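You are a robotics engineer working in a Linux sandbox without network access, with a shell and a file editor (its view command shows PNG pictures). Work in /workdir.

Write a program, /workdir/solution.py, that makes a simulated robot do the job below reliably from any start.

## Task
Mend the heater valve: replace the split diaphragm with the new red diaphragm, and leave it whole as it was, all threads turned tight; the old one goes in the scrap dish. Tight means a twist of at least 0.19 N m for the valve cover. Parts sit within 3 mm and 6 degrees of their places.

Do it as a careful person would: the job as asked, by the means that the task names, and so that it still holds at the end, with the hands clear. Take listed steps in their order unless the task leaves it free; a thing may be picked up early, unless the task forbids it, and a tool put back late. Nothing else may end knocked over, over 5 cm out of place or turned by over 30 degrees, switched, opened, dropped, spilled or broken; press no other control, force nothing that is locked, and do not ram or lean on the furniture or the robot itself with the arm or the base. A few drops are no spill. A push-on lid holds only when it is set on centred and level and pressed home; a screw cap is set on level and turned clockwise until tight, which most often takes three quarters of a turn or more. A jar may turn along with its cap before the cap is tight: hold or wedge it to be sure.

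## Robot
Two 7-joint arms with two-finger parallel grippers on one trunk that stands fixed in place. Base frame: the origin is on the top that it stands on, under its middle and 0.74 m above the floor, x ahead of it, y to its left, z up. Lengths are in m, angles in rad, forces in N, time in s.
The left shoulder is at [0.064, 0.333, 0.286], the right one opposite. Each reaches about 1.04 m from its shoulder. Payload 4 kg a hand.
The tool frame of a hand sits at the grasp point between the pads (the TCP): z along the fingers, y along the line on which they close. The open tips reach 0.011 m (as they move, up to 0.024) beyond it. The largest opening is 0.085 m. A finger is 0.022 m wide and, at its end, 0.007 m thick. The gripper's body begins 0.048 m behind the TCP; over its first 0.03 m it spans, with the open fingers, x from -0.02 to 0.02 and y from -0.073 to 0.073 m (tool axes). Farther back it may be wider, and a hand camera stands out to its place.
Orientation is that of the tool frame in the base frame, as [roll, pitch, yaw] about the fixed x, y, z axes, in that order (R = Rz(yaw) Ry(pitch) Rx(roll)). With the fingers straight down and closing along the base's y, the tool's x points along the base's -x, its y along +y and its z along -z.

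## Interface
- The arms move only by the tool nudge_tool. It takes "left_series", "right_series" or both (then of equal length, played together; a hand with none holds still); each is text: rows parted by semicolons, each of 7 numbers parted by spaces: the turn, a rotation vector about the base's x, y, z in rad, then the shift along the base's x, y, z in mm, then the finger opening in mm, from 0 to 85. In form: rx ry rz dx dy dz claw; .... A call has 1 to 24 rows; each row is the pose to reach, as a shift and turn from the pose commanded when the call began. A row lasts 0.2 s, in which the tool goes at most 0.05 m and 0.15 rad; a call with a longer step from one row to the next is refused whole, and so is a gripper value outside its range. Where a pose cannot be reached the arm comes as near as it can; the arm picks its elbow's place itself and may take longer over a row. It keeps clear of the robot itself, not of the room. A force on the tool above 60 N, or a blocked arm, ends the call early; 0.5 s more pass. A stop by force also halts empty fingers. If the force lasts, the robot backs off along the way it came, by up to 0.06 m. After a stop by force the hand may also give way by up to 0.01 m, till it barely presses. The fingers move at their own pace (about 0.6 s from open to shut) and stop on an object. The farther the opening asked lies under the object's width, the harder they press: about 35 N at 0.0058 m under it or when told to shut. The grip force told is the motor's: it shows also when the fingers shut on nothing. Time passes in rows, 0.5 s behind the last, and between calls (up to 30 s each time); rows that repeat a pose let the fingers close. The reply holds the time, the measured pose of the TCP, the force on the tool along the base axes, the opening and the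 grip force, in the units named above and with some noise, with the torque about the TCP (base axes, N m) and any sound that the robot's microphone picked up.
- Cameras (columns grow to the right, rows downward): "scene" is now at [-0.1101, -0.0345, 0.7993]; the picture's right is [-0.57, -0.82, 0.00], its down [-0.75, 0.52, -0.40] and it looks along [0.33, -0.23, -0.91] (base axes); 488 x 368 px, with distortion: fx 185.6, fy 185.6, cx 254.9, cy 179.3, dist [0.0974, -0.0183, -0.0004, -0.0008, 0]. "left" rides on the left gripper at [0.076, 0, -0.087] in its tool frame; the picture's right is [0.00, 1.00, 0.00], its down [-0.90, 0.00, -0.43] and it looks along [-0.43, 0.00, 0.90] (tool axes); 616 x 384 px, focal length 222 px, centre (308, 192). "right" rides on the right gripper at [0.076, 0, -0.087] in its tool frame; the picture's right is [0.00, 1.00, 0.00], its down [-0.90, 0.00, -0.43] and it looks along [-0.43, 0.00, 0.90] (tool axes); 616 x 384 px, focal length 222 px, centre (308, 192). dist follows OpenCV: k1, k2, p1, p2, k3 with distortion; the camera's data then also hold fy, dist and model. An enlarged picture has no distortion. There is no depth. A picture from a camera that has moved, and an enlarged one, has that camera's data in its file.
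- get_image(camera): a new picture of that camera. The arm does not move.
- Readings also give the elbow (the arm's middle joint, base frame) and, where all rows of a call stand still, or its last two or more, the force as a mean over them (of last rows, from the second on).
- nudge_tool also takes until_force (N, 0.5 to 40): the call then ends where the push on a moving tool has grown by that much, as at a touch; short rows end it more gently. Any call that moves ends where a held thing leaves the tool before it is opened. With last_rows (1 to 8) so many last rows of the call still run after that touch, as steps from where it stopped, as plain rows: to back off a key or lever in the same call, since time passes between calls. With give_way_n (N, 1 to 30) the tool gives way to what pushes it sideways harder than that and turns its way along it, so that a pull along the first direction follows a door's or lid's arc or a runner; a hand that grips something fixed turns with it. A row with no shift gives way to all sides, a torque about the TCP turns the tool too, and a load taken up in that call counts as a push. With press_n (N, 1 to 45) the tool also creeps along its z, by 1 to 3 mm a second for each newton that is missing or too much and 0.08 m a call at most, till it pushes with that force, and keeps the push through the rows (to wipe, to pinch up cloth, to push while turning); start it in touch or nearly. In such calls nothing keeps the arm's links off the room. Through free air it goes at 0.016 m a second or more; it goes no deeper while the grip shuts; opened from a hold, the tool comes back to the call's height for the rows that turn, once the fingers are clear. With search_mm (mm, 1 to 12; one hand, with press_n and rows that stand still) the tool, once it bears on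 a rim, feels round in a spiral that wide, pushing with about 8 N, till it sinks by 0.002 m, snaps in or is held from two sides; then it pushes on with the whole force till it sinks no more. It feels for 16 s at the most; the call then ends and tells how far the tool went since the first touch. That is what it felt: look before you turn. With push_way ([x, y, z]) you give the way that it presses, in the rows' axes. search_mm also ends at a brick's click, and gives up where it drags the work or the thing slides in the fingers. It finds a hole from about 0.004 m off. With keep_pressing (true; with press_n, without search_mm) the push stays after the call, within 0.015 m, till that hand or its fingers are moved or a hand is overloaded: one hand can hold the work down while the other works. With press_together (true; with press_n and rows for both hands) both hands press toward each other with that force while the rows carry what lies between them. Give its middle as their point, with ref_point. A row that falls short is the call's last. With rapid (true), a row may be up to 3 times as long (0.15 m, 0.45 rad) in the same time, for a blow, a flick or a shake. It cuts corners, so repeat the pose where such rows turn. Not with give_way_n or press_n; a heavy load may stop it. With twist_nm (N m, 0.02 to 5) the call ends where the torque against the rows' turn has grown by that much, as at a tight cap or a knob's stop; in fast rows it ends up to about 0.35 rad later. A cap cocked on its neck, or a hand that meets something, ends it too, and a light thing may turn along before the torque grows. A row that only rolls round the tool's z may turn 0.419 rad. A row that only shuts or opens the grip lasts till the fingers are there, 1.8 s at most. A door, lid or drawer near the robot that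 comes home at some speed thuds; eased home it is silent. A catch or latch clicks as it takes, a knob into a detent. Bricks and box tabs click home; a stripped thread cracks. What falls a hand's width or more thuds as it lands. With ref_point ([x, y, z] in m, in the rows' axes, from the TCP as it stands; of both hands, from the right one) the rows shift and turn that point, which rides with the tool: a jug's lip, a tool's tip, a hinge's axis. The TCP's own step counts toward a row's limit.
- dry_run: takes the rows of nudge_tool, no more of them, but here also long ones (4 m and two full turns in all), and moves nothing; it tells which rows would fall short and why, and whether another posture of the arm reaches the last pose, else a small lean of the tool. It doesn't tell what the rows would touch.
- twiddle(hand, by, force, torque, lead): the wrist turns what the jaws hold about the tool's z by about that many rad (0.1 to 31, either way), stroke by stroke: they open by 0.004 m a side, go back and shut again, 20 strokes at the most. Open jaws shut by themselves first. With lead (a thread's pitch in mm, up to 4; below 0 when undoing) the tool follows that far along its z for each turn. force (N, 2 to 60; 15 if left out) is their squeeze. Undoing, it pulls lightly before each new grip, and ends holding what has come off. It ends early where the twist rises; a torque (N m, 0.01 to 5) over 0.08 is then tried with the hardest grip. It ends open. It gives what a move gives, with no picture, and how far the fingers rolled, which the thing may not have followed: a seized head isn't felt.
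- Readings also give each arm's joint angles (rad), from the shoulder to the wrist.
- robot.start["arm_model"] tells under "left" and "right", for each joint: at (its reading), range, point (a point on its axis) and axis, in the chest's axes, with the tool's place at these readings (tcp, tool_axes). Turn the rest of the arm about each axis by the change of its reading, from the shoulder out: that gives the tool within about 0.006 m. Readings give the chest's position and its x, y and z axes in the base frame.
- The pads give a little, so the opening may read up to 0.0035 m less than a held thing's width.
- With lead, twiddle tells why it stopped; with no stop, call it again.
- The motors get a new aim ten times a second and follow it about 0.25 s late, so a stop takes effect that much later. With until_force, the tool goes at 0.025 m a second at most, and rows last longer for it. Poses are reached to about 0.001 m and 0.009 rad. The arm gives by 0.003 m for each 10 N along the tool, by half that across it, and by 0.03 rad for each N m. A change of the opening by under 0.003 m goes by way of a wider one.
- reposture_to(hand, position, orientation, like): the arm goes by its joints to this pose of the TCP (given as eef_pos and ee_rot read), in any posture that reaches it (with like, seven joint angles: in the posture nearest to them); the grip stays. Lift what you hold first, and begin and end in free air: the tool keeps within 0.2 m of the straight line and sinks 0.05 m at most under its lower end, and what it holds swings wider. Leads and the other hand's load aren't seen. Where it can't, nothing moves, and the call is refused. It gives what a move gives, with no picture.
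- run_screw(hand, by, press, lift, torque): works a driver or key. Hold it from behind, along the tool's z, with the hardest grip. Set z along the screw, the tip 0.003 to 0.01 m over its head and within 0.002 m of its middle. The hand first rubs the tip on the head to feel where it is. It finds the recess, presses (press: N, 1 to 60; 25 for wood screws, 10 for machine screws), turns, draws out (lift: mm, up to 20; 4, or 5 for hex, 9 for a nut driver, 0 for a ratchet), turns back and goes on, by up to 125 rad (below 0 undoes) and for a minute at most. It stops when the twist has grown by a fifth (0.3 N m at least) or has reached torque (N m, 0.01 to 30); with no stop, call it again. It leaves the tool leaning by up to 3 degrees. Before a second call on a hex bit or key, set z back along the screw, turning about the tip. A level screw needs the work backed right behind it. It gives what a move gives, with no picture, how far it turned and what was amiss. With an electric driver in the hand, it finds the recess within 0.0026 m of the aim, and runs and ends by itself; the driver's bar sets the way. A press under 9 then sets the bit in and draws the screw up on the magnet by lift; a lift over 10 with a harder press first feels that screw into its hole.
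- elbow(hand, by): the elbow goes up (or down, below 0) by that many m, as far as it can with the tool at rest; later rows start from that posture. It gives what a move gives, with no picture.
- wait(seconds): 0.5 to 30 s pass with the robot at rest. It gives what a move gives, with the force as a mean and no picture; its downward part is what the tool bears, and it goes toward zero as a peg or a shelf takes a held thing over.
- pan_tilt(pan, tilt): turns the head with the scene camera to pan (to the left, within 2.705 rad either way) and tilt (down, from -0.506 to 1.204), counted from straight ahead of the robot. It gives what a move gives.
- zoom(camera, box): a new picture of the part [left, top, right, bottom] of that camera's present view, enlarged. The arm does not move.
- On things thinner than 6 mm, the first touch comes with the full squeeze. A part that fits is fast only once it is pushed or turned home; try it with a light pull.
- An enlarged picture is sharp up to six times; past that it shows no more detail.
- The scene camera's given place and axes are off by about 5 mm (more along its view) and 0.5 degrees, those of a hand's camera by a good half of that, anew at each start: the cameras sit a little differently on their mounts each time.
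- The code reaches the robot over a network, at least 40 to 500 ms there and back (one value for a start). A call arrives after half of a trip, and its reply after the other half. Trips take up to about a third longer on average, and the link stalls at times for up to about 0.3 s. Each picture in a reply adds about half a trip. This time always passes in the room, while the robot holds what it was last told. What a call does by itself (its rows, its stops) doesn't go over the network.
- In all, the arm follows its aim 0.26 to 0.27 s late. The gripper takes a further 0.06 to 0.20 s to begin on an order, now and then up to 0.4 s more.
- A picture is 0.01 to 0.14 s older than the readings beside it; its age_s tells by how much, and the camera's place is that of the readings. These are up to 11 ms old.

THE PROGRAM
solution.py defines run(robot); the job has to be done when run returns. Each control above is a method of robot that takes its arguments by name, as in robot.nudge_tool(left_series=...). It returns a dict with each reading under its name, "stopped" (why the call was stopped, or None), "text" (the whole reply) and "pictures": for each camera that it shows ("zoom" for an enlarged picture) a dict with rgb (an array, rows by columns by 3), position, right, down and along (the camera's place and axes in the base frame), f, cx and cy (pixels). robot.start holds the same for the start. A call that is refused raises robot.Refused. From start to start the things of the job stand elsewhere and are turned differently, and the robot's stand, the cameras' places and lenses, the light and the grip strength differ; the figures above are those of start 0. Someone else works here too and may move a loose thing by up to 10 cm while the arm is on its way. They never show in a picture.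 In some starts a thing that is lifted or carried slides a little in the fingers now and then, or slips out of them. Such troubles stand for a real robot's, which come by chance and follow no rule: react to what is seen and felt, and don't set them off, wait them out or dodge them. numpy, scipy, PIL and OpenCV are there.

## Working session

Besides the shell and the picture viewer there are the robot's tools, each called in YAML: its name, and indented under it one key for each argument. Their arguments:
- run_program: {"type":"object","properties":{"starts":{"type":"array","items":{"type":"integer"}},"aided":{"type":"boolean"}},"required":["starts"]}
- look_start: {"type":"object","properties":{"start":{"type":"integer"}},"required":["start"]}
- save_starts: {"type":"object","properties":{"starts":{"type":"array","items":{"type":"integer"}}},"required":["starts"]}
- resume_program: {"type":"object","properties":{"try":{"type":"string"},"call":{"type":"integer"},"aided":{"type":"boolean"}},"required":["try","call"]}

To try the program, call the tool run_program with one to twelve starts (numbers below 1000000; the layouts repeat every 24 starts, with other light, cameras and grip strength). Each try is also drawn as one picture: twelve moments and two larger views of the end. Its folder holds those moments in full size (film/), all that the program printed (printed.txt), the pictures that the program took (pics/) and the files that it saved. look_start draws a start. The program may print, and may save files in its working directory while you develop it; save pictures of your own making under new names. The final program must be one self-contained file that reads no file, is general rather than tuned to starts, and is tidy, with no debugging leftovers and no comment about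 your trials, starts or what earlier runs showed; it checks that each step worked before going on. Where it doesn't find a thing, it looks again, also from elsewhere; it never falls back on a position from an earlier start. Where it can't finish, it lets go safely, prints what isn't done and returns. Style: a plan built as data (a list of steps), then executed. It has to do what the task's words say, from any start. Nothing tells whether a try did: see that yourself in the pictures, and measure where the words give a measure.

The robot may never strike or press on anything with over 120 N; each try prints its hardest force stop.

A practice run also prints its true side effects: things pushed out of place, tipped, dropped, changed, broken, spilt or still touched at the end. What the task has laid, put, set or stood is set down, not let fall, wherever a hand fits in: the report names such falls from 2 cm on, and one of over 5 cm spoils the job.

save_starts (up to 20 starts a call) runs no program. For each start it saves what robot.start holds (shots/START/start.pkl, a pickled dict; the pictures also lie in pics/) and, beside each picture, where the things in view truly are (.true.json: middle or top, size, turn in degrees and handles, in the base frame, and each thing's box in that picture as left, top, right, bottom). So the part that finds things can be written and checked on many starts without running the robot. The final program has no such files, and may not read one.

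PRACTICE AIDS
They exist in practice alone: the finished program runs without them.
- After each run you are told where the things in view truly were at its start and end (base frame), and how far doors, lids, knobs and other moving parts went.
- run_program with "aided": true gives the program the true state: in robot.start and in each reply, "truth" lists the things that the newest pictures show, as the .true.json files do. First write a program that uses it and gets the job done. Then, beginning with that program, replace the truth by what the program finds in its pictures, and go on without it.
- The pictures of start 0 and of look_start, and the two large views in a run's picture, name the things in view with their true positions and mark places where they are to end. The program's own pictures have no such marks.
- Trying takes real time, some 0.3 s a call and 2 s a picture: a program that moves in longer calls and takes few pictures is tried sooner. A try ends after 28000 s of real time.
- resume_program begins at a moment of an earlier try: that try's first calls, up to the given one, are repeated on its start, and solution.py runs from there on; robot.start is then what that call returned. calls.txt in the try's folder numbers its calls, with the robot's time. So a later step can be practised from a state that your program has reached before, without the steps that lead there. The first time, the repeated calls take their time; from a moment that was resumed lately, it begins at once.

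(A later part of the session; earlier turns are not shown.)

```bash
cd /workdir && sed -n 270,600p src/50_job.py
```

```text
        """Goes to look at the whole dish, till it is found where it was expected; gives its place."""
        rings = np.vstack([radius * ROUND[::6] for radius in (0.04, 0.085)])
        for _ in range(4):
            expected = self.poses[DISH.name][0]
            self.arm.travel(self.viewpoint(self.at_dish(part, hold)[0], expected + rings, rise))
            self.search(DISH)
            if apart(self.poses[DISH.name][0], expected) < 0.025:
                return self.poses[DISH.name][0]
        raise Trouble("the dish could not be measured")

    def lies_in_dish(self, part):
        """Looks whether the part lies in the dish, if it may."""
        if self.arm.held or apart(self.poses[part.name][0], self.poses[DISH.name][0]) > DISH_SIDE:
            return False
        dish = self.view_dish(part, hold_on(part, 0.0), 0.08)
        pose, _ = self.measure(part, TUMBLING)
        return pose is not None and apart(pose[0], dish) < 0.025

    def circle(self, place, distance):
        """Takes the camera to three sides of a place in turn, looking down at it aslant from this distance."""
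        arm = self.arm
        roll, lean = (grid.ravel() for grid in np.meshgrid(np.linspace(-2.5, 2.5, 21), np.linspace(-0.2, 0.5, 8)))
        axes = hand_axes(arm.bearing(place)[1] + roll, lean)
        points = place - axes @ (arm.camera[0] + distance * np.array([-0.3, 0, 0.95]))
        cost = 2 * arm.strain(points, axes, opening=WIDE_OPEN) - 0.5 * lean
        chosen = [np.argmin(cost + 0.1 * np.abs(np.abs(roll) - 2))]
        for _ in range(2):
            cost = cost + np.maximum(1 - np.abs(wrap(roll - roll[chosen[-1]])) / 2, 0) ** 2
            chosen.append(np.argmin(cost))
        for index in sorted(chosen, key=lambda k: -roll[k] * np.copysign(1, arm.roll)):
            if arm.way_to((points[index], axes[index]), WIDE_OPEN) is not None:
                arm.travel((points[index], axes[index]), WIDE_OPEN)
            yield

    def close_ups(self, place, reach):
        return [self.arm.zoom(place + reach * np.vstack([np.eye(3), -np.eye(3)])) for _ in self.circle(place, 0.21)]

    def seek_solid(self, part, views):
        """Looks from near where the views show the part's silhouette best."""
        fits = [fit_solid(part, views, place) for place in self.candidates(part, views, 0.12)[:5]]
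        for pose, score in sorted(fits, key=lambda result: -result[1])[:2]:
            if score > 0.3:
                middle = pose[0] + height_of(part) / 3 * pose[1][:, 2]
                pose, score = fit_solid(part, self.close_ups(middle, 0.06), middle - height_of(part) / 3 * UP)
            if score > (0.7 if part is not NEW and apart(pose[0], self.centre) < PLATE_RADIUS else 0.45):
                return pose
        return None

    def seek_pin(self, views, middle):
        """Looks from near where the views show the pin's edges best, and where it is hard to see from afar."""
        spots, places = [self.poses[name][0] for name in LOOKALIKES[PIN.name]], GRID[apart(GRID, middle) < 0.22]
        for rank in (0, 2):
            places = places[apart(places[:, None], np.array(spots)).min(1) > PLATE_RADIUS]
            spots.insert(rank, find_pin(views, places)[0][0] * [1, 1, 0])
        for spot in spots:
            views = self.close_ups(spot + 0.02 * UP, PLATE_RADIUS)
            pose, score = find_pin(views, GRID[apart(GRID, spot) <= PLATE_RADIUS])
            if score > 0.35:
                return pose
        return None

    def survey(self, part):
        """Looks from three sides for a part that may have fallen; gives its pose, or None."""
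        middle = self.haunt(part)[0] * [1, 1, 0]
        views = [self.look() for _ in self.circle(middle, 0.32)]
        return self.seek_pin(views, middle) if part is PIN else self.seek_solid(part, views)

    # -- choosing how to hold

    def costs(self, pose, hold, skip, opening):
        """The hand's poses round a part, and how hard each is to take and to rise from.
        Sides from which the present step has gone wrong count as harder."""
        points, axes = around(pose, hold)
        strain = self.arm.strain(np.stack([points, points + 0.04 * UP, points + 0.08 * UP]), axes, skip, opening)
        offsets = wrap(yaw_and_lean(axes)[0][:, None] - self.bad_yaws)
        return points, axes, strain.max(0) + 0.1 * np.exp(-4 * offsets ** 2).sum(1)

    def easiest(self, part, pose, hold, skip):
        """The best of the hand's poses with this hold on the part, and its cost."""
        points, axes, cost = self.costs(pose, hold, skip, clear_opening(part))
        roll = self.arm.roll_at(points, axes)
        cost = cost + 0.02 * np.abs(roll - self.arm.roll) + 0.015 * np.abs(roll)
        best = np.argmin(cost)
        return (points[best], axes[best]), cost[best]

    def stroke(self, hold, way):
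        """The best stroke with this hold on two flats of the cover: the hand's first pose, its cost, and the angle."""
        cover = raised(self.poses["valve"], COVER.seat)
        points, axes, strain = self.costs(cover, hold, ["valve"], clear_opening(COVER))
        roll, steps = self.arm.roll_at(points, axes), round(FLAT / YAWS[1])
        choices = []
        for flats in (1, 2):
            worst = np.max([np.roll(strain + 0.01 * np.abs(roll), -way * k) for k in range(flats * steps + 1)], 0)
            best = steps * np.argmin(worst[::steps])
            choices.append(((points[best], axes[best]), worst[best] + 0.6 / flats, way * flats * FLAT))
        return min(choices, key=lambda choice: choice[1])

    def at_valve(self, part, hold):
        """The best pose of the hand that holds the part in its seat, and its cost."""
        return self.easiest(part, self.seat_of(part), hold, ["valve", part.name])

    def at_dish(self, part, hold):
        return self.easiest(part, self.poses[DISH.name], hold, [DISH.name, part.name])

    def choose_grip(self, part, onward):
        """The hand's pose on the part, with a lean that also suits the place that it goes on to."""
        choices = []
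        for lean in LEANS:
            hold = hold_on(part, lean)
            pose, cost = self.easiest(part, self.poses[part.name], hold, self.beside(part))
            choices.append((cost + 0.4 * abs(lean) + (onward(part, hold)[1] if onward else 0), pose))
        return min(choices, key=lambda choice: choice[0])[1]

    # -- taking

    def grip(self, part, width):
        self.arm.fingers(SHUT_TIGHT)
        if abs(self.arm.width - width) > 0.003:
            raise Trouble(f"the fingers did not get the {part.name}")

    def close_on(self, part, goal):
        """Sinks round the part with open fingers, sees that it is still there, and grips it.
        Gives the hand's pose for the grip as the part lies now."""
        arm, mark = self.arm, self.valve if part in self.fitted else part
        arm.travel(raised(goal, hover_height(part)), clear_opening(part))
        if arm.move(goal, step=0.005, until_force=8):
            raise Trouble(f"the fingers met something on the way to the {part.name}")
        # Seen from this low, the shut valve mirrors the room; there the grip alone has to tell.
        if mark is not SHUT:
            expected = self.poses[mark.name]
            pose, quality = fit(mark, [arm.zoom(hull(mark, expected, 0.012))], expected, SLIDING)
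            if quality < 0.4:
                raise Trouble(f"the {part.name} is not between the fingers")
            self.note(mark, pose)
            goal = goal[0] + pose[0] - expected[0], goal[1]
        arm.move(goal)
        self.grip(part, grip_width(part))
        return goal

    def take_up(self, part, in_hand):
        """Lifts the gripped part clear, gently at first."""
        arm, start, in_valve = self.arm, self.arm.aim, "valve" in self.beside(part)
        if arm.move(raised(start, 0.012), step=0.002, until_force=9) or arm.force[2] < -5:
            arm.move(start, step=0.003)
            if part is COVER and in_valve:
                self.count_in(COVER)
            raise Trouble(f"the {part.name} does not come away")
        arm.held, arm.in_hand, arm.held_width = part, in_hand, arm.width
        self.tries = 0
        if part in self.fitted:
            self.fitted.remove(part)
        self.note(self.valve, level_at(self.centre))
        self.lift_clear(in_valve)

    def lift_clear(self, of_valve):
        arm = self.arm
        height = self.valve_top + arm.sag + 0.006 if of_valve else arm.carry_height
        arm.move(raised(arm.aim, max(height - arm.foot[2], 0)), step=0.012)

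    def outward(self, point, radius):
        """The least shift that takes a point, if it lies below the valve's rim, this far from the valve's axis."""
        offset = (point - self.centre) * [1, 1, 0]
        return unit(offset) * max(radius - length(offset), 0) * (point[2] < RIM_HEIGHT - 0.008)

    def righting(self, part, pose, post, place):
        """The best way to grip a fallen part across one of its posts, and to swing it upright over the place:
        its cost, the hand's pose for the grip, the hold at the end, and the width.  On edge, the part would roll."""
        arm, (radius, bottom, top), axis = self.arm, post, pose[1][:, 2]
        tilt, height = tilt_of(axis), (bottom + top) / 2
        opening, pad = min(2 * radius + 0.02, WIDE_OPEN), (tip_reach(2 * radius) - 0.008) * UP
        middle = pose[0] + height * axis
        middle += self.outward(middle, 0.048).clip(-0.008, 0.008)
        leans, choices = np.arange(-1.25, 0.8, 0.1), []
        releases = [(max(height, 0.8 * radius) * UP - hand @ pad, hand) for hand in hand_axes(0.0, leans)]
        onward = np.array([self.costs(place, hold, [part.name], opening)[2].min() for hold in releases])
        for way, yaw in product((1, -1), [np.arctan2(axis[1], axis[0])] if 0.35 < tilt < np.pi - 0.15 else YAWS):
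            hands = hand_axes(yaw + (way < 0) * np.pi, leans)
            points = middle - hands @ pad
            strain = arm.strain(np.stack([points, points + 0.04 * UP, points + 0.08 * UP]), hands, [part.name], opening)
            behind_rim = (bottom > 0) & (hands[:, :, 2] @ axis > 0.15)
            left = tilt + way * (leans - leans[:, None])
            cost = np.where(behind_rim, np.inf, strain.max(0))[:, None] + onward
            cost += np.abs(left - min(tilt, 0.2)) + 2 * (np.abs(left - 1.65) < 0.35)
            first, last = np.unravel_index(np.argmin(cost), cost.shape)
            choices.append((cost[first, last], (points[first], hands[first]), releases[last], 2 * radius))
        return min(choices, key=lambda choice: choice[0])

    def stand_up(self, part, pose):
        """Grips a fallen part, draws it from under the valve, swings it as near upright as the hand can, and sets it
        down.  The pin can be taken by its rim or its stem; after a try in vain, the other gets its turn."""
        arm, place = self.arm, level_at(self.free_place(part, hold_on(part, 0.0)))
        posts = part.posts[::2] if part is PIN else part.posts[:1]
        ways = sorted((self.righting(part, pose, post, place) for post in posts), key=lambda way: way[0])
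        _, goal, release, width = ways[-1 if self.tries == 4 else 0]
        arm.travel(raised(goal, 0.07), min(width + 0.02, WIDE_OPEN))
        if arm.move(goal, step=0.004, until_force=5):
            if not arm.is_at(goal, 0.008):
                raise Trouble(f"the fingers met something on the way to the fallen {part.name}")
            arm.move(raised(arm.aim, 0.002))
        self.grip(part, width)
        away = self.outward(pose[0], 0.04 + part.posts[0][0])
        arm.move((arm.aim[0] + away + 0.002 * UP, arm.aim[1]), step=0.002, until_force=5)
        self.take_up(part, invert(release))
        self.put_down_by_touch()

    def find_again(self, part):
        """Looks whether the part has fallen over, or the pin on to the valve's plate, and stands it on a free place."""
        for _ in range(5):
            pose = self.survey(part)
            if pose is None:
                return
            self.note(part, level_at(pose[0]))
            on_plate = part is PIN and self.outward(pose[0], PLATE_RADIUS + 0.02).any()
            if tilt_of(pose[1][:, 2]) < FALLEN and not on_plate:
                return
            self.stand_up(part, pose)
        raise Trouble(f"the {part.name} does not stay upright")

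    def pick_up(self, part, onward=None):
        """Takes the part from wherever it is, with a grip that suits the place that it goes on to.
        Every other try begins with a look at whether the part has fallen over."""
        if self.arm.held:
            return
        if part is COVER and part in self.fitted:
            return self.unscrew_cover()
        self.arm.unwind()
        self.tries += 1
        if self.tries > 1 and part in self.fitted:
            self.fitted.remove(part)
        if self.tries % 2 == 0:
            self.find_again(part)
        mark, slack = (self.valve, SLIDING) if part in self.fitted else (part, TUMBLING)
        goal = self.approach(mark, lambda: self.choose_grip(part, onward), slack, hover_height(part))
        self.take_up(part, compose(invert(self.close_on(part, goal)), self.poses[part.name]))

    def check_hold(self):
        """Sees how the part lies in the fingers.  If that can't be made out, the part is put down."""
        arm, part = self.arm, self.arm.held
        pose = compose(arm.pose, arm.in_hand)
        view = arm.zoom(np.vstack([hull(part, pose, 0.015), hull(part, raised(pose, -arm.sag), 0.008)]))
        best, quality = None, 0.45
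        for swing, sunk in product((0.0, 0.25, -0.25), np.append(np.arange(0, arm.sag, 0.006), -0.006)):
            within = compose((np.zeros(3), turn_by([0, swing, 0])), compose(invert(arm.pose), raised(pose, -sunk)))
            found = fit(part, [view], arm.pose, SLIPPING, within)
            if found[1] > quality:
                best, quality = found
            if quality > 0.7:
                break
        if best is None:
            self.put_down_by_touch()
            raise Trouble(f"the {part.name} sat askew in the fingers")
        arm.in_hand = compose(invert(arm.pose), best)

    # -- putting

    def upright_over(self, point):
        """The hand's pose, near its present one, that holds the part upright with its foot at the point."""
        axes = tipped_to((self.arm.aim[1] @ self.arm.in_hand[1])[:, 2]).T @ self.arm.aim[1]
        return point - axes @ self.arm.in_hand[0], axes

    def lower(self, depth, step, force=3):
        """Sinks till the held part touches, but no deeper than this; gives the height of its foot at the touch."""
        arm = self.arm
        if not arm.move(raised(arm.aim, depth - arm.foot[2]), step=step, until_force=force):
            raise Trouble(f"there is nothing under the {arm.held.name}")
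        return arm.foot[2]

    def let_go(self):
        arm, part = self.arm, self.arm.held
        pose, arm.held = level_at(arm.foot), None
        self.note(part, pose)
        arm.fingers(arm.width + 0.022)
        arm.move(raised(arm.aim, hover_height(part)), step=0.01)

    def over_floor(self, part, floor, hold, skip):
        """The hand's pose in which it carries the part in, with this hold, over a place; and its cost."""
        goal, cost = self.easiest(part, level_at(floor), hold, skip)
        return raised(goal, (self.arm.carry_height if self.arm.held else 0.04) + (0.012 if skip else -floor[2])), cost

    def carry_to(self, floor, skip):
        self.arm.travel(self.over_floor(self.arm.held, floor, invert(self.arm.in_hand), skip)[0])

    def set_down(self, floor, skip):
        """Sets the held part down with its foot at this point."""
        arm, part = self.arm, self.arm.held
        self.carry_to(floor, skip)
        self.check_hold()
        if arm.move(raised(self.upright_over(floor), 0.008), step=0.004, until_force=4) \
                or self.lower(floor[2] - 0.012, 0.001) > floor[2] + 0.004:
            raise Trouble(f"the {part.name} met something before the place where it was to stand")
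        self.let_go()

    def put_down_by_touch(self):
        part = self.arm.held
        place = self.free_place(part, invert(self.arm.in_hand))
        self.carry_to(place, ())
        self.lower(-0.045, 0.002)
        self.let_go()
        self.note(part, level_at(place))

    def free_place(self, part, hold):
        """A bare, level place near the valve, clear of all things, that the hand can get at with this hold."""
        self.look()
        bare = sum(ndimage.distance_transform_edt(self.surface == height) for height in SURFACES.values()) * CELL
        places = (GRID + np.nan_to_num(self.surface)[..., None] * UP)[::5, ::5]
        spare, gap = (room - part.posts[0][0] for room in (bare[::5, ::5], self.room.distance(places)))
        costs = length(places - self.centre) + 4 * np.maximum(0.03 - spare, 0) + 3 * np.maximum(0.06 - gap, 0)
        roomy = (spare > 0.012) & (gap > 0.03)
        choices = []
        for near, place in sorted(zip(costs[roomy], places[roomy]), key=lambda choice: choice[0])[:120]:
            goal, cost = self.over_floor(part, place, hold, ())
            choices.append((near + cost, place, goal))
        while choices:
            _, place, goal = min(choices, key=lambda choice: choice[0])
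            if self.arm.way_to(goal, self.arm.width) is not None:
                return place
            choices = [choice for choice in choices if apart(choice[1], place) > 0.08]
        raise Trouble(f"no free place for the {part.name} is seen")

    def insert(self, part):
        """Lowers the held part into its place in the valve, feeling round if it catches."""
        arm = self.arm
        home = rest_height(part)
        rise = self.valve_top + arm.sag + 0.006 - part.seat
        goal = self.approach(self.valve, lambda: self.at_valve(part, invert(arm.in_hand))[0], SLIDING, rise)
        if PIN in self.fitted:
            self.check_seat(PIN, SLIDING)
        arm.travel(raised(goal, rise))
        self.check_hold()
        goal = self.upright_over(self.centre + (self.valve_top + 0.004) * UP)
        if arm.move(goal, step=0.004, until_force=4):
```

```bash
cd /workdir && cat dev/lg.sh; cat dev/drop4.py; wc -l runs/048_start356/log.txt; cut -c1-230 runs/048_start356/log.txt | awk 'NR>0' | tail -150
```

```text
#!/bin/bash
# lg.sh run from to : compact log
sed -n "${2:-1},${3:-\$}p" /workdir/runs/$1/log.txt | sed -E "s/ q\[.*\]//; s/; the commanded pose is now the measured one//; s/stopped in row/row/; s/ \((left|right) hand\)//; s/, /,/g; s/'//g; s/nudge //" | cut -c1-${W:-210}

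# ---- practice only: let go of the pin beside the valve, to try the picking up of fallen parts
_DROPS = {PIN.name: 3}
_ins = Repair.insert
def _insert(self, part):
    a = self.arm
    if _DROPS.get(part.name):
        rng = np.random.default_rng(int(1e6 * abs(self.centre[0])) + _DROPS[part.name])
        goal = self.at_valve(part, invert(a.in_hand))[0]
        off = rng.uniform(0.03, 0.07) * heading(rng.uniform(0, TURN))
        g = raised((goal[0] + off, goal[1]), self.valve_top + a.sag + 0.006 - part.seat)
        a.travel(raised(goal, self.valve_top + a.sag + 0.006 - part.seat))
        _DROPS[part.name] -= 1
        if a.strain(*g) < 0.7: a.move(g, step=0.01)
        a.move(raised(a.aim, -0.008))
        a.lost, a.held = a.held, None; a.fingers(a.width + 0.012); a.look()
        log('## DROPPED', part.name, _mm(off), _T.get(part.name, {}).get('centre'), _T.get(part.name, {}).get('tilt'))
        raise Trouble('DEV dropped')
    _ins(self, part)
Repair.insert = _insert
_rt = Repair.righting
def _righting(self, part, pose, post, place):
    r = _rt(self, part, pose, post, place); log('    righting', post, round(r[0], 2), _mm(r[1][0]), np.degrees(yaw_and_lean(r[1][1])).round(), np.degrees(yaw_and_lean(r[2][1])).round()); return r
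Repair.righting = _righting
ATTEMPTS, FRESH_STARTS = 12, 0
def _maybe(f):
    def g(self, part):
        if int(1e4 * abs(self.first_x)) % 2: f(self, part)
    return g
def _mark(self): self.first_x = self.centre[0]
PLAN = PLAN[:5] + [('mark', _mark), (PLAN[5][0], _maybe(Repair.scrap), OLD), (PLAN[6][0], _maybe(Repair.fit_in), NEW), PLAN[7]]
511 runs/048_start356/log.txt
    spot push pin -> [286.0, 90.0, 4.0] 0.1s
  257 nudge l x12  t504.4 p[284.6, 89.8, 112.8] y-172 l-0.3 F[0.0, 1.3, 0.2] M[0.01, 0.01, 0.0]  w0.053 g0.1 q[0.5, 0.4, -0.4, 2.2, 0.3, 0.6, 1.9] 
  258 zoom left
    fit push pin  q0.29 at[283.9, 91.4, 7.7] tilt26.5 err[8.9, -20.6, 24.7] T107 
    spot push pin -> [286.0, 98.0, 4.0] 0.1s
    fit push pin  q0.24 at[286.3, 97.7, 3.5] tilt34.5 err[11.3, -14.3, 20.5] T107 
  259 get_image left
    spot push pin -> [286.0, 98.0, 4.0] 0.1s
  260 nudge l x1  t506.1 p[285.5, 97.3, 113.3] y-172 l-0.2 F[0.0, 0.7, -1.0] M[0.02, 0.01, 0.01]  w0.053 g0.0 q[0.5, 0.4, -0.4, 2.2, 0.3, 0.6, 1.9] 
  261 zoom left
    fit push pin  q0.25 at[287.0, 91.6, 6.4] tilt33.0 err[12.0, -20.4, 23.4] T107 
    spot push pin -> [286.0, 98.0, 4.0] 0.1s
    fit push pin  q0.25 at[287.0, 91.6, 6.4] tilt33.0 err[12.0, -20.4, 23.4] T107 
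  262 get_image left
    spot push pin -> [286.0, 98.0, 4.0] 0.1s
  263 nudge l x1  t508.0 p[285.5, 97.4, 113.3] y-172 l-0.2 F[0.5, 0.0, -0.1] M[-0.02, -0.01, 0.03]  w0.053 g0.1 q[0.5, 0.4, -0.4, 2.2, 0.3, 0.6, 1.9] 
  264 zoom left
    fit push pin  q0.23 at[287.8, 92.1, 3.8] tilt32.5 err[12.8, -19.9, 20.8] T107 
    spot push pin -> [286.0, 98.0, 4.0] 0.1s
    fit push pin  q0.23 at[287.8, 92.1, 3.8] tilt32.5 err[12.8, -19.9, 20.8] T107 
  265 get_image left
    spot push pin -> [286.0, 98.0, 4.0] 0.1s
  266 nudge l x1  t509.7 p[285.5, 97.4, 113.3] y-172 l-0.2 F[0.6, -0.3, 1.1] M[-0.02, -0.03, 0.02]  w0.053 g0.0 q[0.5, 0.4, -0.4, 2.2, 0.3, 0.6, 1.9] 
  267 zoom left
    fit push pin  q0.27 at[284.2, 91.5, 9.9] tilt34.3 err[9.2, -20.5, 26.9] T107 
    spot push pin -> [286.0, 98.0, 4.0] 0.1s
    fit push pin  q0.27 at[284.2, 91.5, 9.9] tilt34.3 err[9.2, -20.5, 26.9] T107 
  268 get_image left
    spot push pin -> [286.0, 98.0, 4.0] 0.1s
!! Trouble('the push pin could not be measured') ['fit_in', 'pick_up', 'approach']
  269 nudge l x2  t511.7 p[285.5, 97.4, 113.3] y-172 l-0.2 F[-0.1, 0.0, 0.2] M[-0.03, -0.02, 0.0]  w0.053 g0.0 q[0.5, 0.4, -0.4, 2.2, 0.3, 0.6, 1.9] 
  270 nudge l x6  t513.6 p[285.7, 97.3, 171.2] y-172 l-0.1 F[-0.2, 0.7, 0.6] M[0.03, -0.01, -0.01]  w0.053 g0.0 q[0.4, 0.3, -0.5, 2.1, 0.2, 0.8, 2.0] 
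== fit the push pin
  271 nudge l x7  t516.0 p[205.0, 136.4, 182.2] y-141 l28.6 F[-0.2, 1.1, 0.7] M[-0.01, -0.02, 0.02]  w0.0849 g0.1 q[1.3, 0.2, -0.2, 2.2, 0.5, 1.0, 0.6] 
  272 nudge l x1  t516.9 p[204.7, 137.6, 179.8] y-140 l28.4 F[-1.0, 0.0, -0.3] M[0.0, -0.02, 0.05]  w0.0849 g0.1 q[1.3, 0.2, -0.1, 2.2, 0.5, 1.0, 0.6] 
  273 get_image left
  274 nudge l x17  t521.6 p[407.7, 162.6, 180.1] y-26 l28.7 F[-0.3, -0.5, 0.0] M[-0.03, -0.02, 0.0]  w0.0849 g0.0 q[0.6, 0.7, 0.4, 1.4, -0.2, 1.5, 0.2] 
  275 get_image left
  276 nudge l x17  t526.1 p[298.9, 336.4, 179.9] y89 l28.6 F[-0.4, 1.0, 0.2] M[0.02, -0.02, 0.02]  w0.0849 g0.0 q[0.2, 0.3, 0.9, 2.3, -0.6, 1.2, -0.4] 
  277 get_image left
    solid push pin s0.48 far tilt106 mid[273.5, 112.5, 11.3] T[0.275, 0.112, 0.011] 107 e2 2s
    solid push pin s0.24 far tilt100 mid[424.3, 122.4, 14.0] T[0.275, 0.112, 0.011] 107 e150 2s
  278 nudge l x11  t533.6 p[291.3, 130.2, 124.4] y82 l28.5 F[-0.2, 0.7, 0.0] M[0.01, -0.03, -0.01]  w0.0849 g0.0 q[0.7, 0.4, 0.6, 2.4, -1.1, 0.8, -0.6] 
  279 zoom left
  280 nudge l x17  t538.1 p[321.5, 66.0, 124.0] y-32 l28.6 F[0.1, -0.3, -0.4] M[0.03, 0.0, -0.03]  w0.0849 g0.1 q[0.9, 0.7, 0.3, 1.6, -0.2, 1.4, 0.0] 
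  281 zoom left
  282 nudge l x19  t543.0 p[245.4, 75.1, 124.2] y-161 l28.5 F[0.1, -0.9, 1.2] M[-0.02, -0.02, -0.01]  w0.0849 g0.0 q[1.4, 0.4, -0.1, 2.3, 0.8, 0.8, 0.7] 
  283 zoom left
    solid push pin s0.40 near tilt105 mid[275.3, 112.0, 12.6] T[0.275, 0.112, 0.011] 107 e0 1s
  284 get_image left
    free_place push pin -> [0.49  0.25  0.008] 0.3s
    righting (0.0185, 0.0, 0.003) 0.93 [286.0, 88.0, 32.5] [-66.   3.] [ 0. 43.]
    righting (0.003, 0.019, 0.056) 1.84 [270.6, 122.5, 25.5] [-66.  -9.] [ 0. 43.]
  285 nudge l x15  t548.8 p[285.9, 89.6, 101.5] y-66 l3.1 F[-0.3, 0.2, -0.2] M[-0.02, -0.02, -0.01]  w0.057 g0.0 q[0.9, 0.4, 0.1, 2.1, -0.1, 0.7, 0.4] 
  286 nudge l x1  t549.7 p[286.5, 87.6, 102.7] y-66 l2.6 F[-0.3, 0.1, -0.9] M[0.01, 0.01, 0.03]  w0.057 g0.0 q[0.9, 0.4, 0.1, 2.1, -0.1, 0.6, 0.4] 
  287 nudge l x18 {'until_force': 5} t554.0 p[286.0, 86.3, 32.3] y-66 l2.6 F[-0.6, -0.3, 0.4] M[-0.03, 0.01, 0.0]  w0.057 g0.1 q[0.9, 0.6, 0.1, 2.2, -0.1, 0.4, 0.4] 
  288 nudge l x2  t556.0 p[286.0, 86.3, 32.6] y-66 l2.3 F[0.3, -0.2, 0.7] M[0.01, -0.02, -0.01]  w0.0368 g35.9 q[0.9, 0.6, 0.1, 2.2, -0.1, 0.4, 0.4] 
  289 nudge l x2 {'until_force': 5} t557.1 p[285.8, 86.5, 34.0] y-66 l2.2 F[-0.1, -0.9, 0.5] M[-0.03, -0.01, 0.0]  w0.0368 g36.1 q[0.9, 0.6, 0.1, 2.2, -0.1, 0.4, 0.4] 
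  290 nudge l x6 {'until_force': 9} t559.0 p[286.0, 86.7, 46.9] y-66 l2.2 F[-0.3, 0.1, 0.3] M[-0.01, 0.0, -0.01]  w0.0368 g35.8 q[0.9, 0.5, 0.1, 2.2, -0.1, 0.4, 0.4] 
  291 nudge l x3  t560.3 p[285.8, 86.5, 76.9] y-66 l2.2 F[-0.1, 0.0, -0.8] M[-0.01, -0.01, -0.01] foot[289.6, 78.2, 52.6] w0.0368 g35.2 q[0.9, 0.5, 0.1, 2.2, -0.1, 0.5, 0.4] 
  292 get_image left
    free_place push pin -> [0.19 0.33 0.  ] 0.3s
  293 nudge l x24  t566.4 p[239.5, 300.3, 111.8] y45 l32.3 F[-0.3, -0.2, -0.2] M[0.02, -0.03, 0.0] foot[236.5, 297.3, 86.2] w0.0368 g35.8 q[0.2, 0.5, 0.6, 2.3, -0.5, 1.1, 0.1] 
  294 nudge l x8  t568.7 p[189.9, 337.3, 76.9] y82 l42.7 F[0.2, 1.2, -1.1] M[-0.02, -0.02, 0.03] foot[188.7, 328.6, 52.4] w0.0368 g35.4 q[-0.4, 0.8, 0.7, 2.5, -0.8, 1.1, 0.5] 
  295 nudge l x1  t569.6 p[191.9, 339.1, 76.5] y83 l42.7 F[-1.3, 0.5, 0.8] M[0.02, -0.02, 0.0] foot[190.8, 330.3, 52.0] w0.0368 g35.3 q[-0.4, 0.8, 0.7, 2.5, -0.8, 1.1, 0.5] 
  296 nudge l x24 {'until_force': 3} t575.1 p[192.4, 338.9, 29.1] y83 l42.7 F[0.4, 0.2, -0.5] M[-0.02, -0.06, 0.04] foot[191.3, 330.1, 4.6] w0.0368 g36.2 q[-0.5, 0.9, 0.6, 2.5, -0.9, 1.0, 0.6] 
  297 nudge l x24 {'until_force': 3} t576.5 p[191.4, 339.6, 26.1] y83 l42.7 F[0.1, 1.4, 0.0] M[0.0, 0.03, -0.01] foot[190.3, 330.8, 1.6] w0.0368 g35.8 q[-0.5, 0.9, 0.6, 2.5, -0.9, 1.0, 0.6] STOP stopped in row 3 (left hand): the f
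    lower -0.045 -> 0.001647390205133211 0.0s
  298 nudge l x2  t578.0 p[192.4, 339.0, 26.1] y83 l42.7 F[0.4, 0.8, 0.1] M[0.0, 0.03, 0.0]  w0.0596 g0.0 q[-0.5, 0.9, 0.6, 2.5, -0.9, 1.0, 0.6] 
  299 nudge l x7  t580.2 p[191.8, 340.0, 89.6] y83 l42.6 F[0.3, -0.2, 0.1] M[0.01, 0.0, -0.01]  w0.0596 g0.2 q[-0.4, 0.7, 0.7, 2.5, -0.7, 1.1, 0.4] 
  300 nudge l x9  t582.8 p[139.5, 440.2, 181.4] y115 l29.1 F[0.0, 0.3, -1.2] M[-0.03, -0.01, 0.0]  w0.0852 g0.0 q[-0.5, 0.2, 1.2, 2.4, -0.4, 1.2, -0.0] 
  301 get_image left
  302 nudge l x17  t587.3 p[312.5, 330.1, 180.7] y-0 l29.0 F[-0.2, -0.7, 0.0] M[0.02, 0.02, -0.04]  w0.0852 g0.1 q[0.3, 0.4, 0.5, 1.9, -0.1, 1.3, 0.2] 
  303 get_image left
  304 nudge l x17  t591.8 p[140.6, 219.6, 180.9] y-115 l28.9 F[-0.6, -0.1, 0.4] M[0.04, 0.0, 0.03]  w0.0852 g0.1 q[1.2, 0.2, -0.3, 2.4, 0.3, 1.1, 0.3] 
  305 get_image left
    solid push pin s0.35 far tilt102 mid[165.3, 286.0, 12.4] T[0.166, 0.284, 0.011] 107 e2 4s
    solid push pin s0.22 far tilt121 mid[351.0, 438.6, 4.3] T[0.166, 0.284, 0.011] 107 e241 4s
  306 nudge l x7  t602.7 p[165.9, 271.0, 124.3] y-82 l29.1 F[0.4, 0.9, 0.8] M[0.05, 0.01, 0.0]  w0.0852 g0.1 q[1.0, 0.3, 0.0, 2.5, 0.3, 0.9, 0.2] 
  307 zoom left
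  308 nudge l x9  t605.5 p[197.8, 295.2, 124.8] y-24 l28.6 F[0.1, 0.3, 0.2] M[0.01, -0.01, -0.02]  w0.0852 g0.1 q[0.6, 0.4, 0.3, 2.3, -0.0, 1.0, 0.2] 
  309 zoom left
  310 nudge l x9  t608.4 p[194.2, 335.4, 124.2] y33 l28.8 F[-0.2, -0.6, -0.2] M[-0.02, 0.0, -0.01]  w0.0852 g0.0 q[0.1, 0.4, 0.6, 2.4, -0.3, 1.0, 0.1] 
  311 zoom left
    solid push pin s0.47 near tilt111 mid[164.6, 285.8, 9.9] T[0.166, 0.284, 0.011] 107 e2 1s
  312 get_image left
    free_place push pin -> [0.49  0.25  0.008] 0.2s
    righting (0.0185, 0.0, 0.003) 1.27 [159.7, 301.9, 29.8] [-73.  37.] [  0. -32.]
    righting (0.003, 0.019, 0.056) 1.16 [169.5, 269.6, 19.7] [-73.  32.] [  0. -66.]
  313 nudge l x17  t614.3 p[170.6, 269.1, 89.5] y-73 l31.9 F[-0.6, 0.2, 0.0] M[-0.03, 0.0, 0.01]  w0.0264 g0.1 q[1.0, 0.5, 0.0, 2.4, 0.2, 0.8, 0.1] 
  314 nudge l x18 {'until_force': 5} t618.7 p[170.4, 269.5, 26.0] y-73 l31.7 F[0.4, -0.2, 1.1] M[0.0, 0.0, 0.0]  w0.0264 g0.0 q[1.0, 0.7, 0.1, 2.5, 0.3, 0.5, 0.1] STOP stopped in row 18 (left hand): the force on the tool changed b
  315 nudge l x1  t619.6 p[169.7, 268.9, 28.7] y-73 l31.7 F[0.1, -0.4, -0.5] M[-0.03, 0.03, -0.01]  w0.0264 g0.0 q[1.0, 0.7, 0.1, 2.5, 0.3, 0.5, 0.1] 
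  316 nudge l x2  t621.1 p[169.8, 268.8, 28.6] y-73 l31.7 F[-0.7, 0.0, 0.0] M[-0.01, -0.03, 0.01]  w0.0062 g34.5 q[1.0, 0.7, 0.1, 2.5, 0.3, 0.5, 0.1] 
  317 nudge l x2 {'until_force': 5} t622.3 p[170.4, 269.5, 30.4] y-73 l31.6 F[0.8, 0.7, -0.8] M[-0.01, -0.01, -0.01]  w0.0062 g34.6 q[1.0, 0.7, 0.1, 2.5, 0.3, 0.5, 0.1] 
  318 nudge l x6 {'until_force': 9} t624.2 p[170.9, 269.5, 42.1] y-73 l31.7 F[0.2, 0.2, 0.8] M[-0.04, -0.01, 0.02]  w0.0062 g34.3 q[1.0, 0.7, 0.1, 2.5, 0.3, 0.6, 0.1] 
  319 nudge l x1  t625.1 p[170.9, 269.5, 41.9] y-73 l31.7 F[-0.5, 0.3, -0.3] M[-0.01, -0.03, -0.02] foot[157.7, 312.8, 33.7] w0.0062 g34.4 q[1.0, 0.7, 0.1, 2.5, 0.3, 0.6, 0.1] 
  320 get_image left
    free_place push pin -> [0.61  0.27  0.008] 0.5s
  321 nudge l x24  t631.6 p[404.1, 181.5, 102.1] y-32 l7.2 F[0.6, -0.3, 0.2] M[-0.02, -0.01, 0.01] foot[372.2, 201.9, 75.9] w0.0062 g34.0 q[0.5, 0.5, 0.1, 1.9, -0.1, 0.8, 0.2] 
  322 nudge l x24  t637.1 p[635.2, 209.2, 46.1] y60 l-47.9 F[-1.6, -2.4, 5.7] M[-0.18, 0.08, -0.02] foot[635.7, 208.8, 0.1] w0.0062 g34.5 q[1.2, 1.4, 1.2, 1.5, -0.5, 0.8, -1.3] 
  323 nudge l x7  t639.2 p[609.0, 256.0, 73.4] y90 l-65.9 F[0.6, 0.3, 0.1] M[0.01, -0.03, 0.03] foot[609.0, 270.1, 29.6] w0.0062 g34.4 q[1.0, 1.6, 1.4, 1.0, -0.3, 1.5, -1.8] 
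  324 nudge l x24 {'until_force': 3} t642.6 p[609.9, 255.4, 52.0] y90 l-65.9 F[-0.1, 0.4, 0.9] M[0.0, -0.03, -0.01] foot[609.9, 269.5, 8.2] w0.0062 g34.5 q[1.0, 1.6, 1.4, 0.9, -0.4, 1.5, -1.8] STOP stopped in row 13 (left hand): t
    lower -0.045 -> 0.008193902724503481 0.0s
  325 nudge l x2  t644.2 p[609.8, 255.4, 52.0] y90 l-65.9 F[0.4, 0.2, -0.7] M[-0.01, 0.02, 0.0]  w0.0279 g0.1 q[1.0, 1.6, 1.4, 0.9, -0.4, 1.5, -1.8] 
  326 nudge l x7  t646.3 p[610.3, 255.2, 114.9] y90 l-65.9 F[-0.4, -0.3, 0.5] M[0.0, -0.01, 0.01]  w0.0279 g0.1 q[1.0, 1.5, 1.4, 1.0, -0.3, 1.5, -1.7] 
  327 nudge l x16  t650.4 p[631.2, 390.2, 180.7] y80 l28.8 F[0.3, 0.2, -0.2] M[-0.02, 0.02, -0.01]  w0.0854 g0.2 q[-0.0, 1.0, 0.7, 1.0, -0.9, 1.8, -0.7] 
  328 get_image left
  329 nudge l x18  t655.1 p[661.1, 235.4, 208.1] y-35 l11.4 F[0.4, -0.5, -0.3] M[-0.01, -0.03, 0.02]  w0.0854 g0.0 q[0.4, 1.0, 0.7, 0.6, -0.5, 1.8, 0.6] 
  330 get_image left
  331 nudge l x14  t659.2 p[548.3, 165.7, 180.4] y-121 l28.7 F[-1.6, 0.1, -0.5] M[0.03, 0.03, 0.0]  w0.0854 g0.0 q[1.0, 0.7, 0.6, 1.6, 0.2, 1.0, 1.5] 
  332 get_image left
    solid push pin s0.50 far tilt0 mid[599.0, 249.0, 28.0] T[0.599, 0.249, 0.028] 0 e0 3s
    solid push pin s0.20 far tilt102 mid[590.2, 424.4, 17.5] T[0.599, 0.249, 0.028] 0 e176 2s
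  333 nudge l x5  t666.2 p[576.2, 213.8, 124.6] y-123 l28.8 F[-0.2, -0.9, -0.6] M[0.01, 0.0, -0.03]  w0.0854 g0.1 q[0.9, 0.7, 0.6, 1.6, 0.2, 0.8, 1.6] 
  334 zoom left
  335 nudge l x24  t672.1 p[613.9, 296.7, 125.4] y42 l28.6 F[0.6, 0.1, -0.1] M[-0.02, 0.01, 0.0]  w0.0854 g0.0 q[0.2, 1.1, 0.9, 0.8, -0.9, 1.9, -0.3] 
  336 nudge l x1  t673.0 p[625.9, 281.5, 124.9] y48 l28.6 F[-0.3, 0.3, 0.1] M[0.0, 0.0, -0.01]  w0.0854 g0.1 q[0.2, 1.1, 0.8, 0.8, -1.0, 1.9, -0.4] 
  337 zoom left
  338 nudge l x13  t676.6 p[568.3, 279.3, 124.6] y135 l28.9 F[-0.8, -1.8, -0.4] M[0.01, -0.01, 0.0]  w0.0854 g0.1 q[0.6, 0.8, 1.1, 2.0, -1.4, 1.2, -1.1] 
  339 zoom left
    solid push pin s0.52 near tilt0 mid[599.0, 249.0, 28.0] T[0.599, 0.249, 0.028] 0 e0 1s
  340 nudge l x6  t679.8 p[597.9, 249.9, 109.1] y120 l-0.1 F[-0.1, -0.1, -0.4] M[0.02, 0.0, 0.03]  w0.0854 g0.0 q[0.7, 1.0, 1.2, 1.4, -1.0, 1.3, -1.5] 
  341 zoom left
    fit push pin  q1.00 at[599.3, 248.8, -1.2] tilt2.3 err[0.3, -0.2, -1.2] T0 
  342 nudge l x1  t681.6 p[599.5, 249.6, 108.5] y120 l0.0 F[-0.8, 0.0, -0.2] M[0.02, -0.01, 0.01]  w0.0288 g0.2 q[0.7, 1.0, 1.2, 1.4, -1.0, 1.3, -1.5] 
  343 nudge l x13 {'until_force': 8} t684.9 p[599.2, 249.4, 45.2] y120 l0.0 F[0.3, -0.5, -0.3] M[-0.03, -0.01, 0.0]  w0.0288 g0.0 q[0.7, 1.1, 1.2, 1.5, -1.1, 1.2, -1.5] 
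  344 zoom left
    fit push pin  q0.83 at[599.8, 248.4, -1.2] tilt0.0 err[0.8, -0.6, -1.2] T0 
  345 nudge l x1  t686.1 p[600.5, 248.9, 45.9] y120 l0.0 F[0.7, -0.2, -0.5] M[0.01, 0.0, -0.04]  w0.0288 g0.1 q[0.7, 1.1, 1.2, 1.5, -1.1, 1.2, -1.5] 
  346 nudge l x2  t687.6 p[600.4, 248.9, 45.8] y120 l0.0 F[0.2, 0.1, 0.2] M[0.01, 0.03, -0.02]  w0.0063 g34.0 q[0.7, 1.1, 1.2, 1.5, -1.1, 1.2, -1.5] 
  347 nudge l x7 {'until_force': 9} t689.7 p[599.8, 249.2, 57.2] y120 l0.0 F[-0.3, 0.4, -0.6] M[0.0, 0.04, -0.02]  w0.0063 g33.9 q[0.7, 1.1, 1.2, 1.5, -1.0, 1.3, -1.5] 
  348 nudge l x4  t691.2 p[599.8, 249.2, 93.8] y120 l0.0 F[0.6, 0.3, -0.6] M[0.01, -0.01, -0.02] foot[599.5, 249.0, 47.4] w0.0063 g34.0 q[0.7, 1.0, 1.2, 1.5, -1.0, 1.3, -1.5] 
  349 nudge l x20  t696.0 p[368.8, 238.8, 153.5] y105 l0.1 F[0.4, 0.0, 0.1] M[0.01, -0.01, 0.0] foot[368.6, 238.6, 107.1] w0.0063 g34.3 q[1.3, 0.6, 1.5, 2.2, -0.8, 1.1, -1.2] 
  350 zoom left
    fit valve  q0.72 at[315.9, 245.5, 0.0] tilt0.0 err[0.9, 0.5, 0.0] T0 
  351 nudge l x4  t698.1 p[315.8, 245.9, 153.8] y105 l0.0 F[-0.6, 0.1, 0.2] M[0.02, -0.01, -0.01] foot[315.5, 245.8, 107.4] w0.0063 g34.4 q[1.5, 0.6, 1.6, 2.3, -0.7, 1.0, -1.2] 
  352 zoom left
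    fit push pin hand q1.00 at[315.6, 247.1, 107.9] tilt0.6 err[0.6, 0.1, -0.1] T0 inhand[1.2, 0.4, 45.9] a-0.5
  353 nudge l x9 {'until_force': 4} t700.9 p[315.3, 244.8, 118.0] y105 l-0.4 F[-0.5, 0.2, 0.0] M[0.0, -0.01, -0.04] foot[315.2, 246.4, 72.1] w0.0063 g34.5 q[1.4, 0.6, 1.5, 2.4, -0.8, 0.9, -1.1] 
  354 nudge l x1  t701.8 p[315.9, 244.0, 118.0] y105 l-0.4 F[0.5, 1.2, 0.2] M[-0.01, 0.04, -0.01] foot[315.8, 245.6, 72.1] w0.0063 g34.4 q[1.4, 0.6, 1.5, 2.4, -0.8, 0.9, -1.1] 
  355 nudge l x24 {'until_force': 3} t704.3 p[316.5, 243.6, 110.8] y105 l-0.4 F[-0.2, 0.3, 1.0] M[0.0, 0.04, 0.02] foot[316.4, 245.2, 64.9] w0.0063 g34.2 q[1.3, 0.6, 1.5, 2.4, -0.9, 0.9, -1.1] STOP stopped in row 9 (left hand): th
    lower 0.045 -> 0.06487924793736066 0.0s
  356 nudge l x20 {'until_force': 5} t705.8 p[316.4, 243.5, 110.5] y105 l-0.4 F[0.0, 0.5, -0.2] M[0.01, 0.02, -0.04] foot[316.3, 245.1, 64.6] w0.0063 g33.6 q[1.3, 0.6, 1.5, 2.4, -0.9, 0.9, -1.1] STOP stopped in row 4 (left hand): 
    lower 0.045 -> 0.0645788584173454 0.0s
  357 nudge l x4 {'search_mm': 3, 'press_n': 6, 'push_way': [0, 0, -1]} t721.6 p[312.6, 243.5, 98.6] y106 l0.2 F[1.0, -0.5, 0.0] M[0.0, -0.02, -0.01] foot[313.5, 244.8, 52.7] w0.0063 g34.4 q[1.3, 0.6, 1.4, 2.4, -0.9, 0.8, -1.1] ST
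  358 nudge l x2  t723.1 p[312.7, 243.5, 98.6] y106 l0.2 F[0.8, -0.2, 0.0] M[-0.01, 0.0, 0.0]  w0.0279 g0.0 q[1.3, 0.6, 1.4, 2.4, -0.9, 0.8, -1.1] 
  359 nudge l x7  t725.2 p[313.0, 243.9, 161.7] y106 l0.2 F[0.3, 0.5, -0.2] M[-0.04, -0.05, 0.01]  w0.0279 g0.0 q[1.5, 0.6, 1.7, 2.3, -0.7, 1.0, -1.3] 
  360 zoom left
    fit push pin  q1.00 at[313.8, 244.2, 51.9] tilt1.9 err[0.8, 0.2, -1.1] T0 
cpu 54.86780482 calls 360
```

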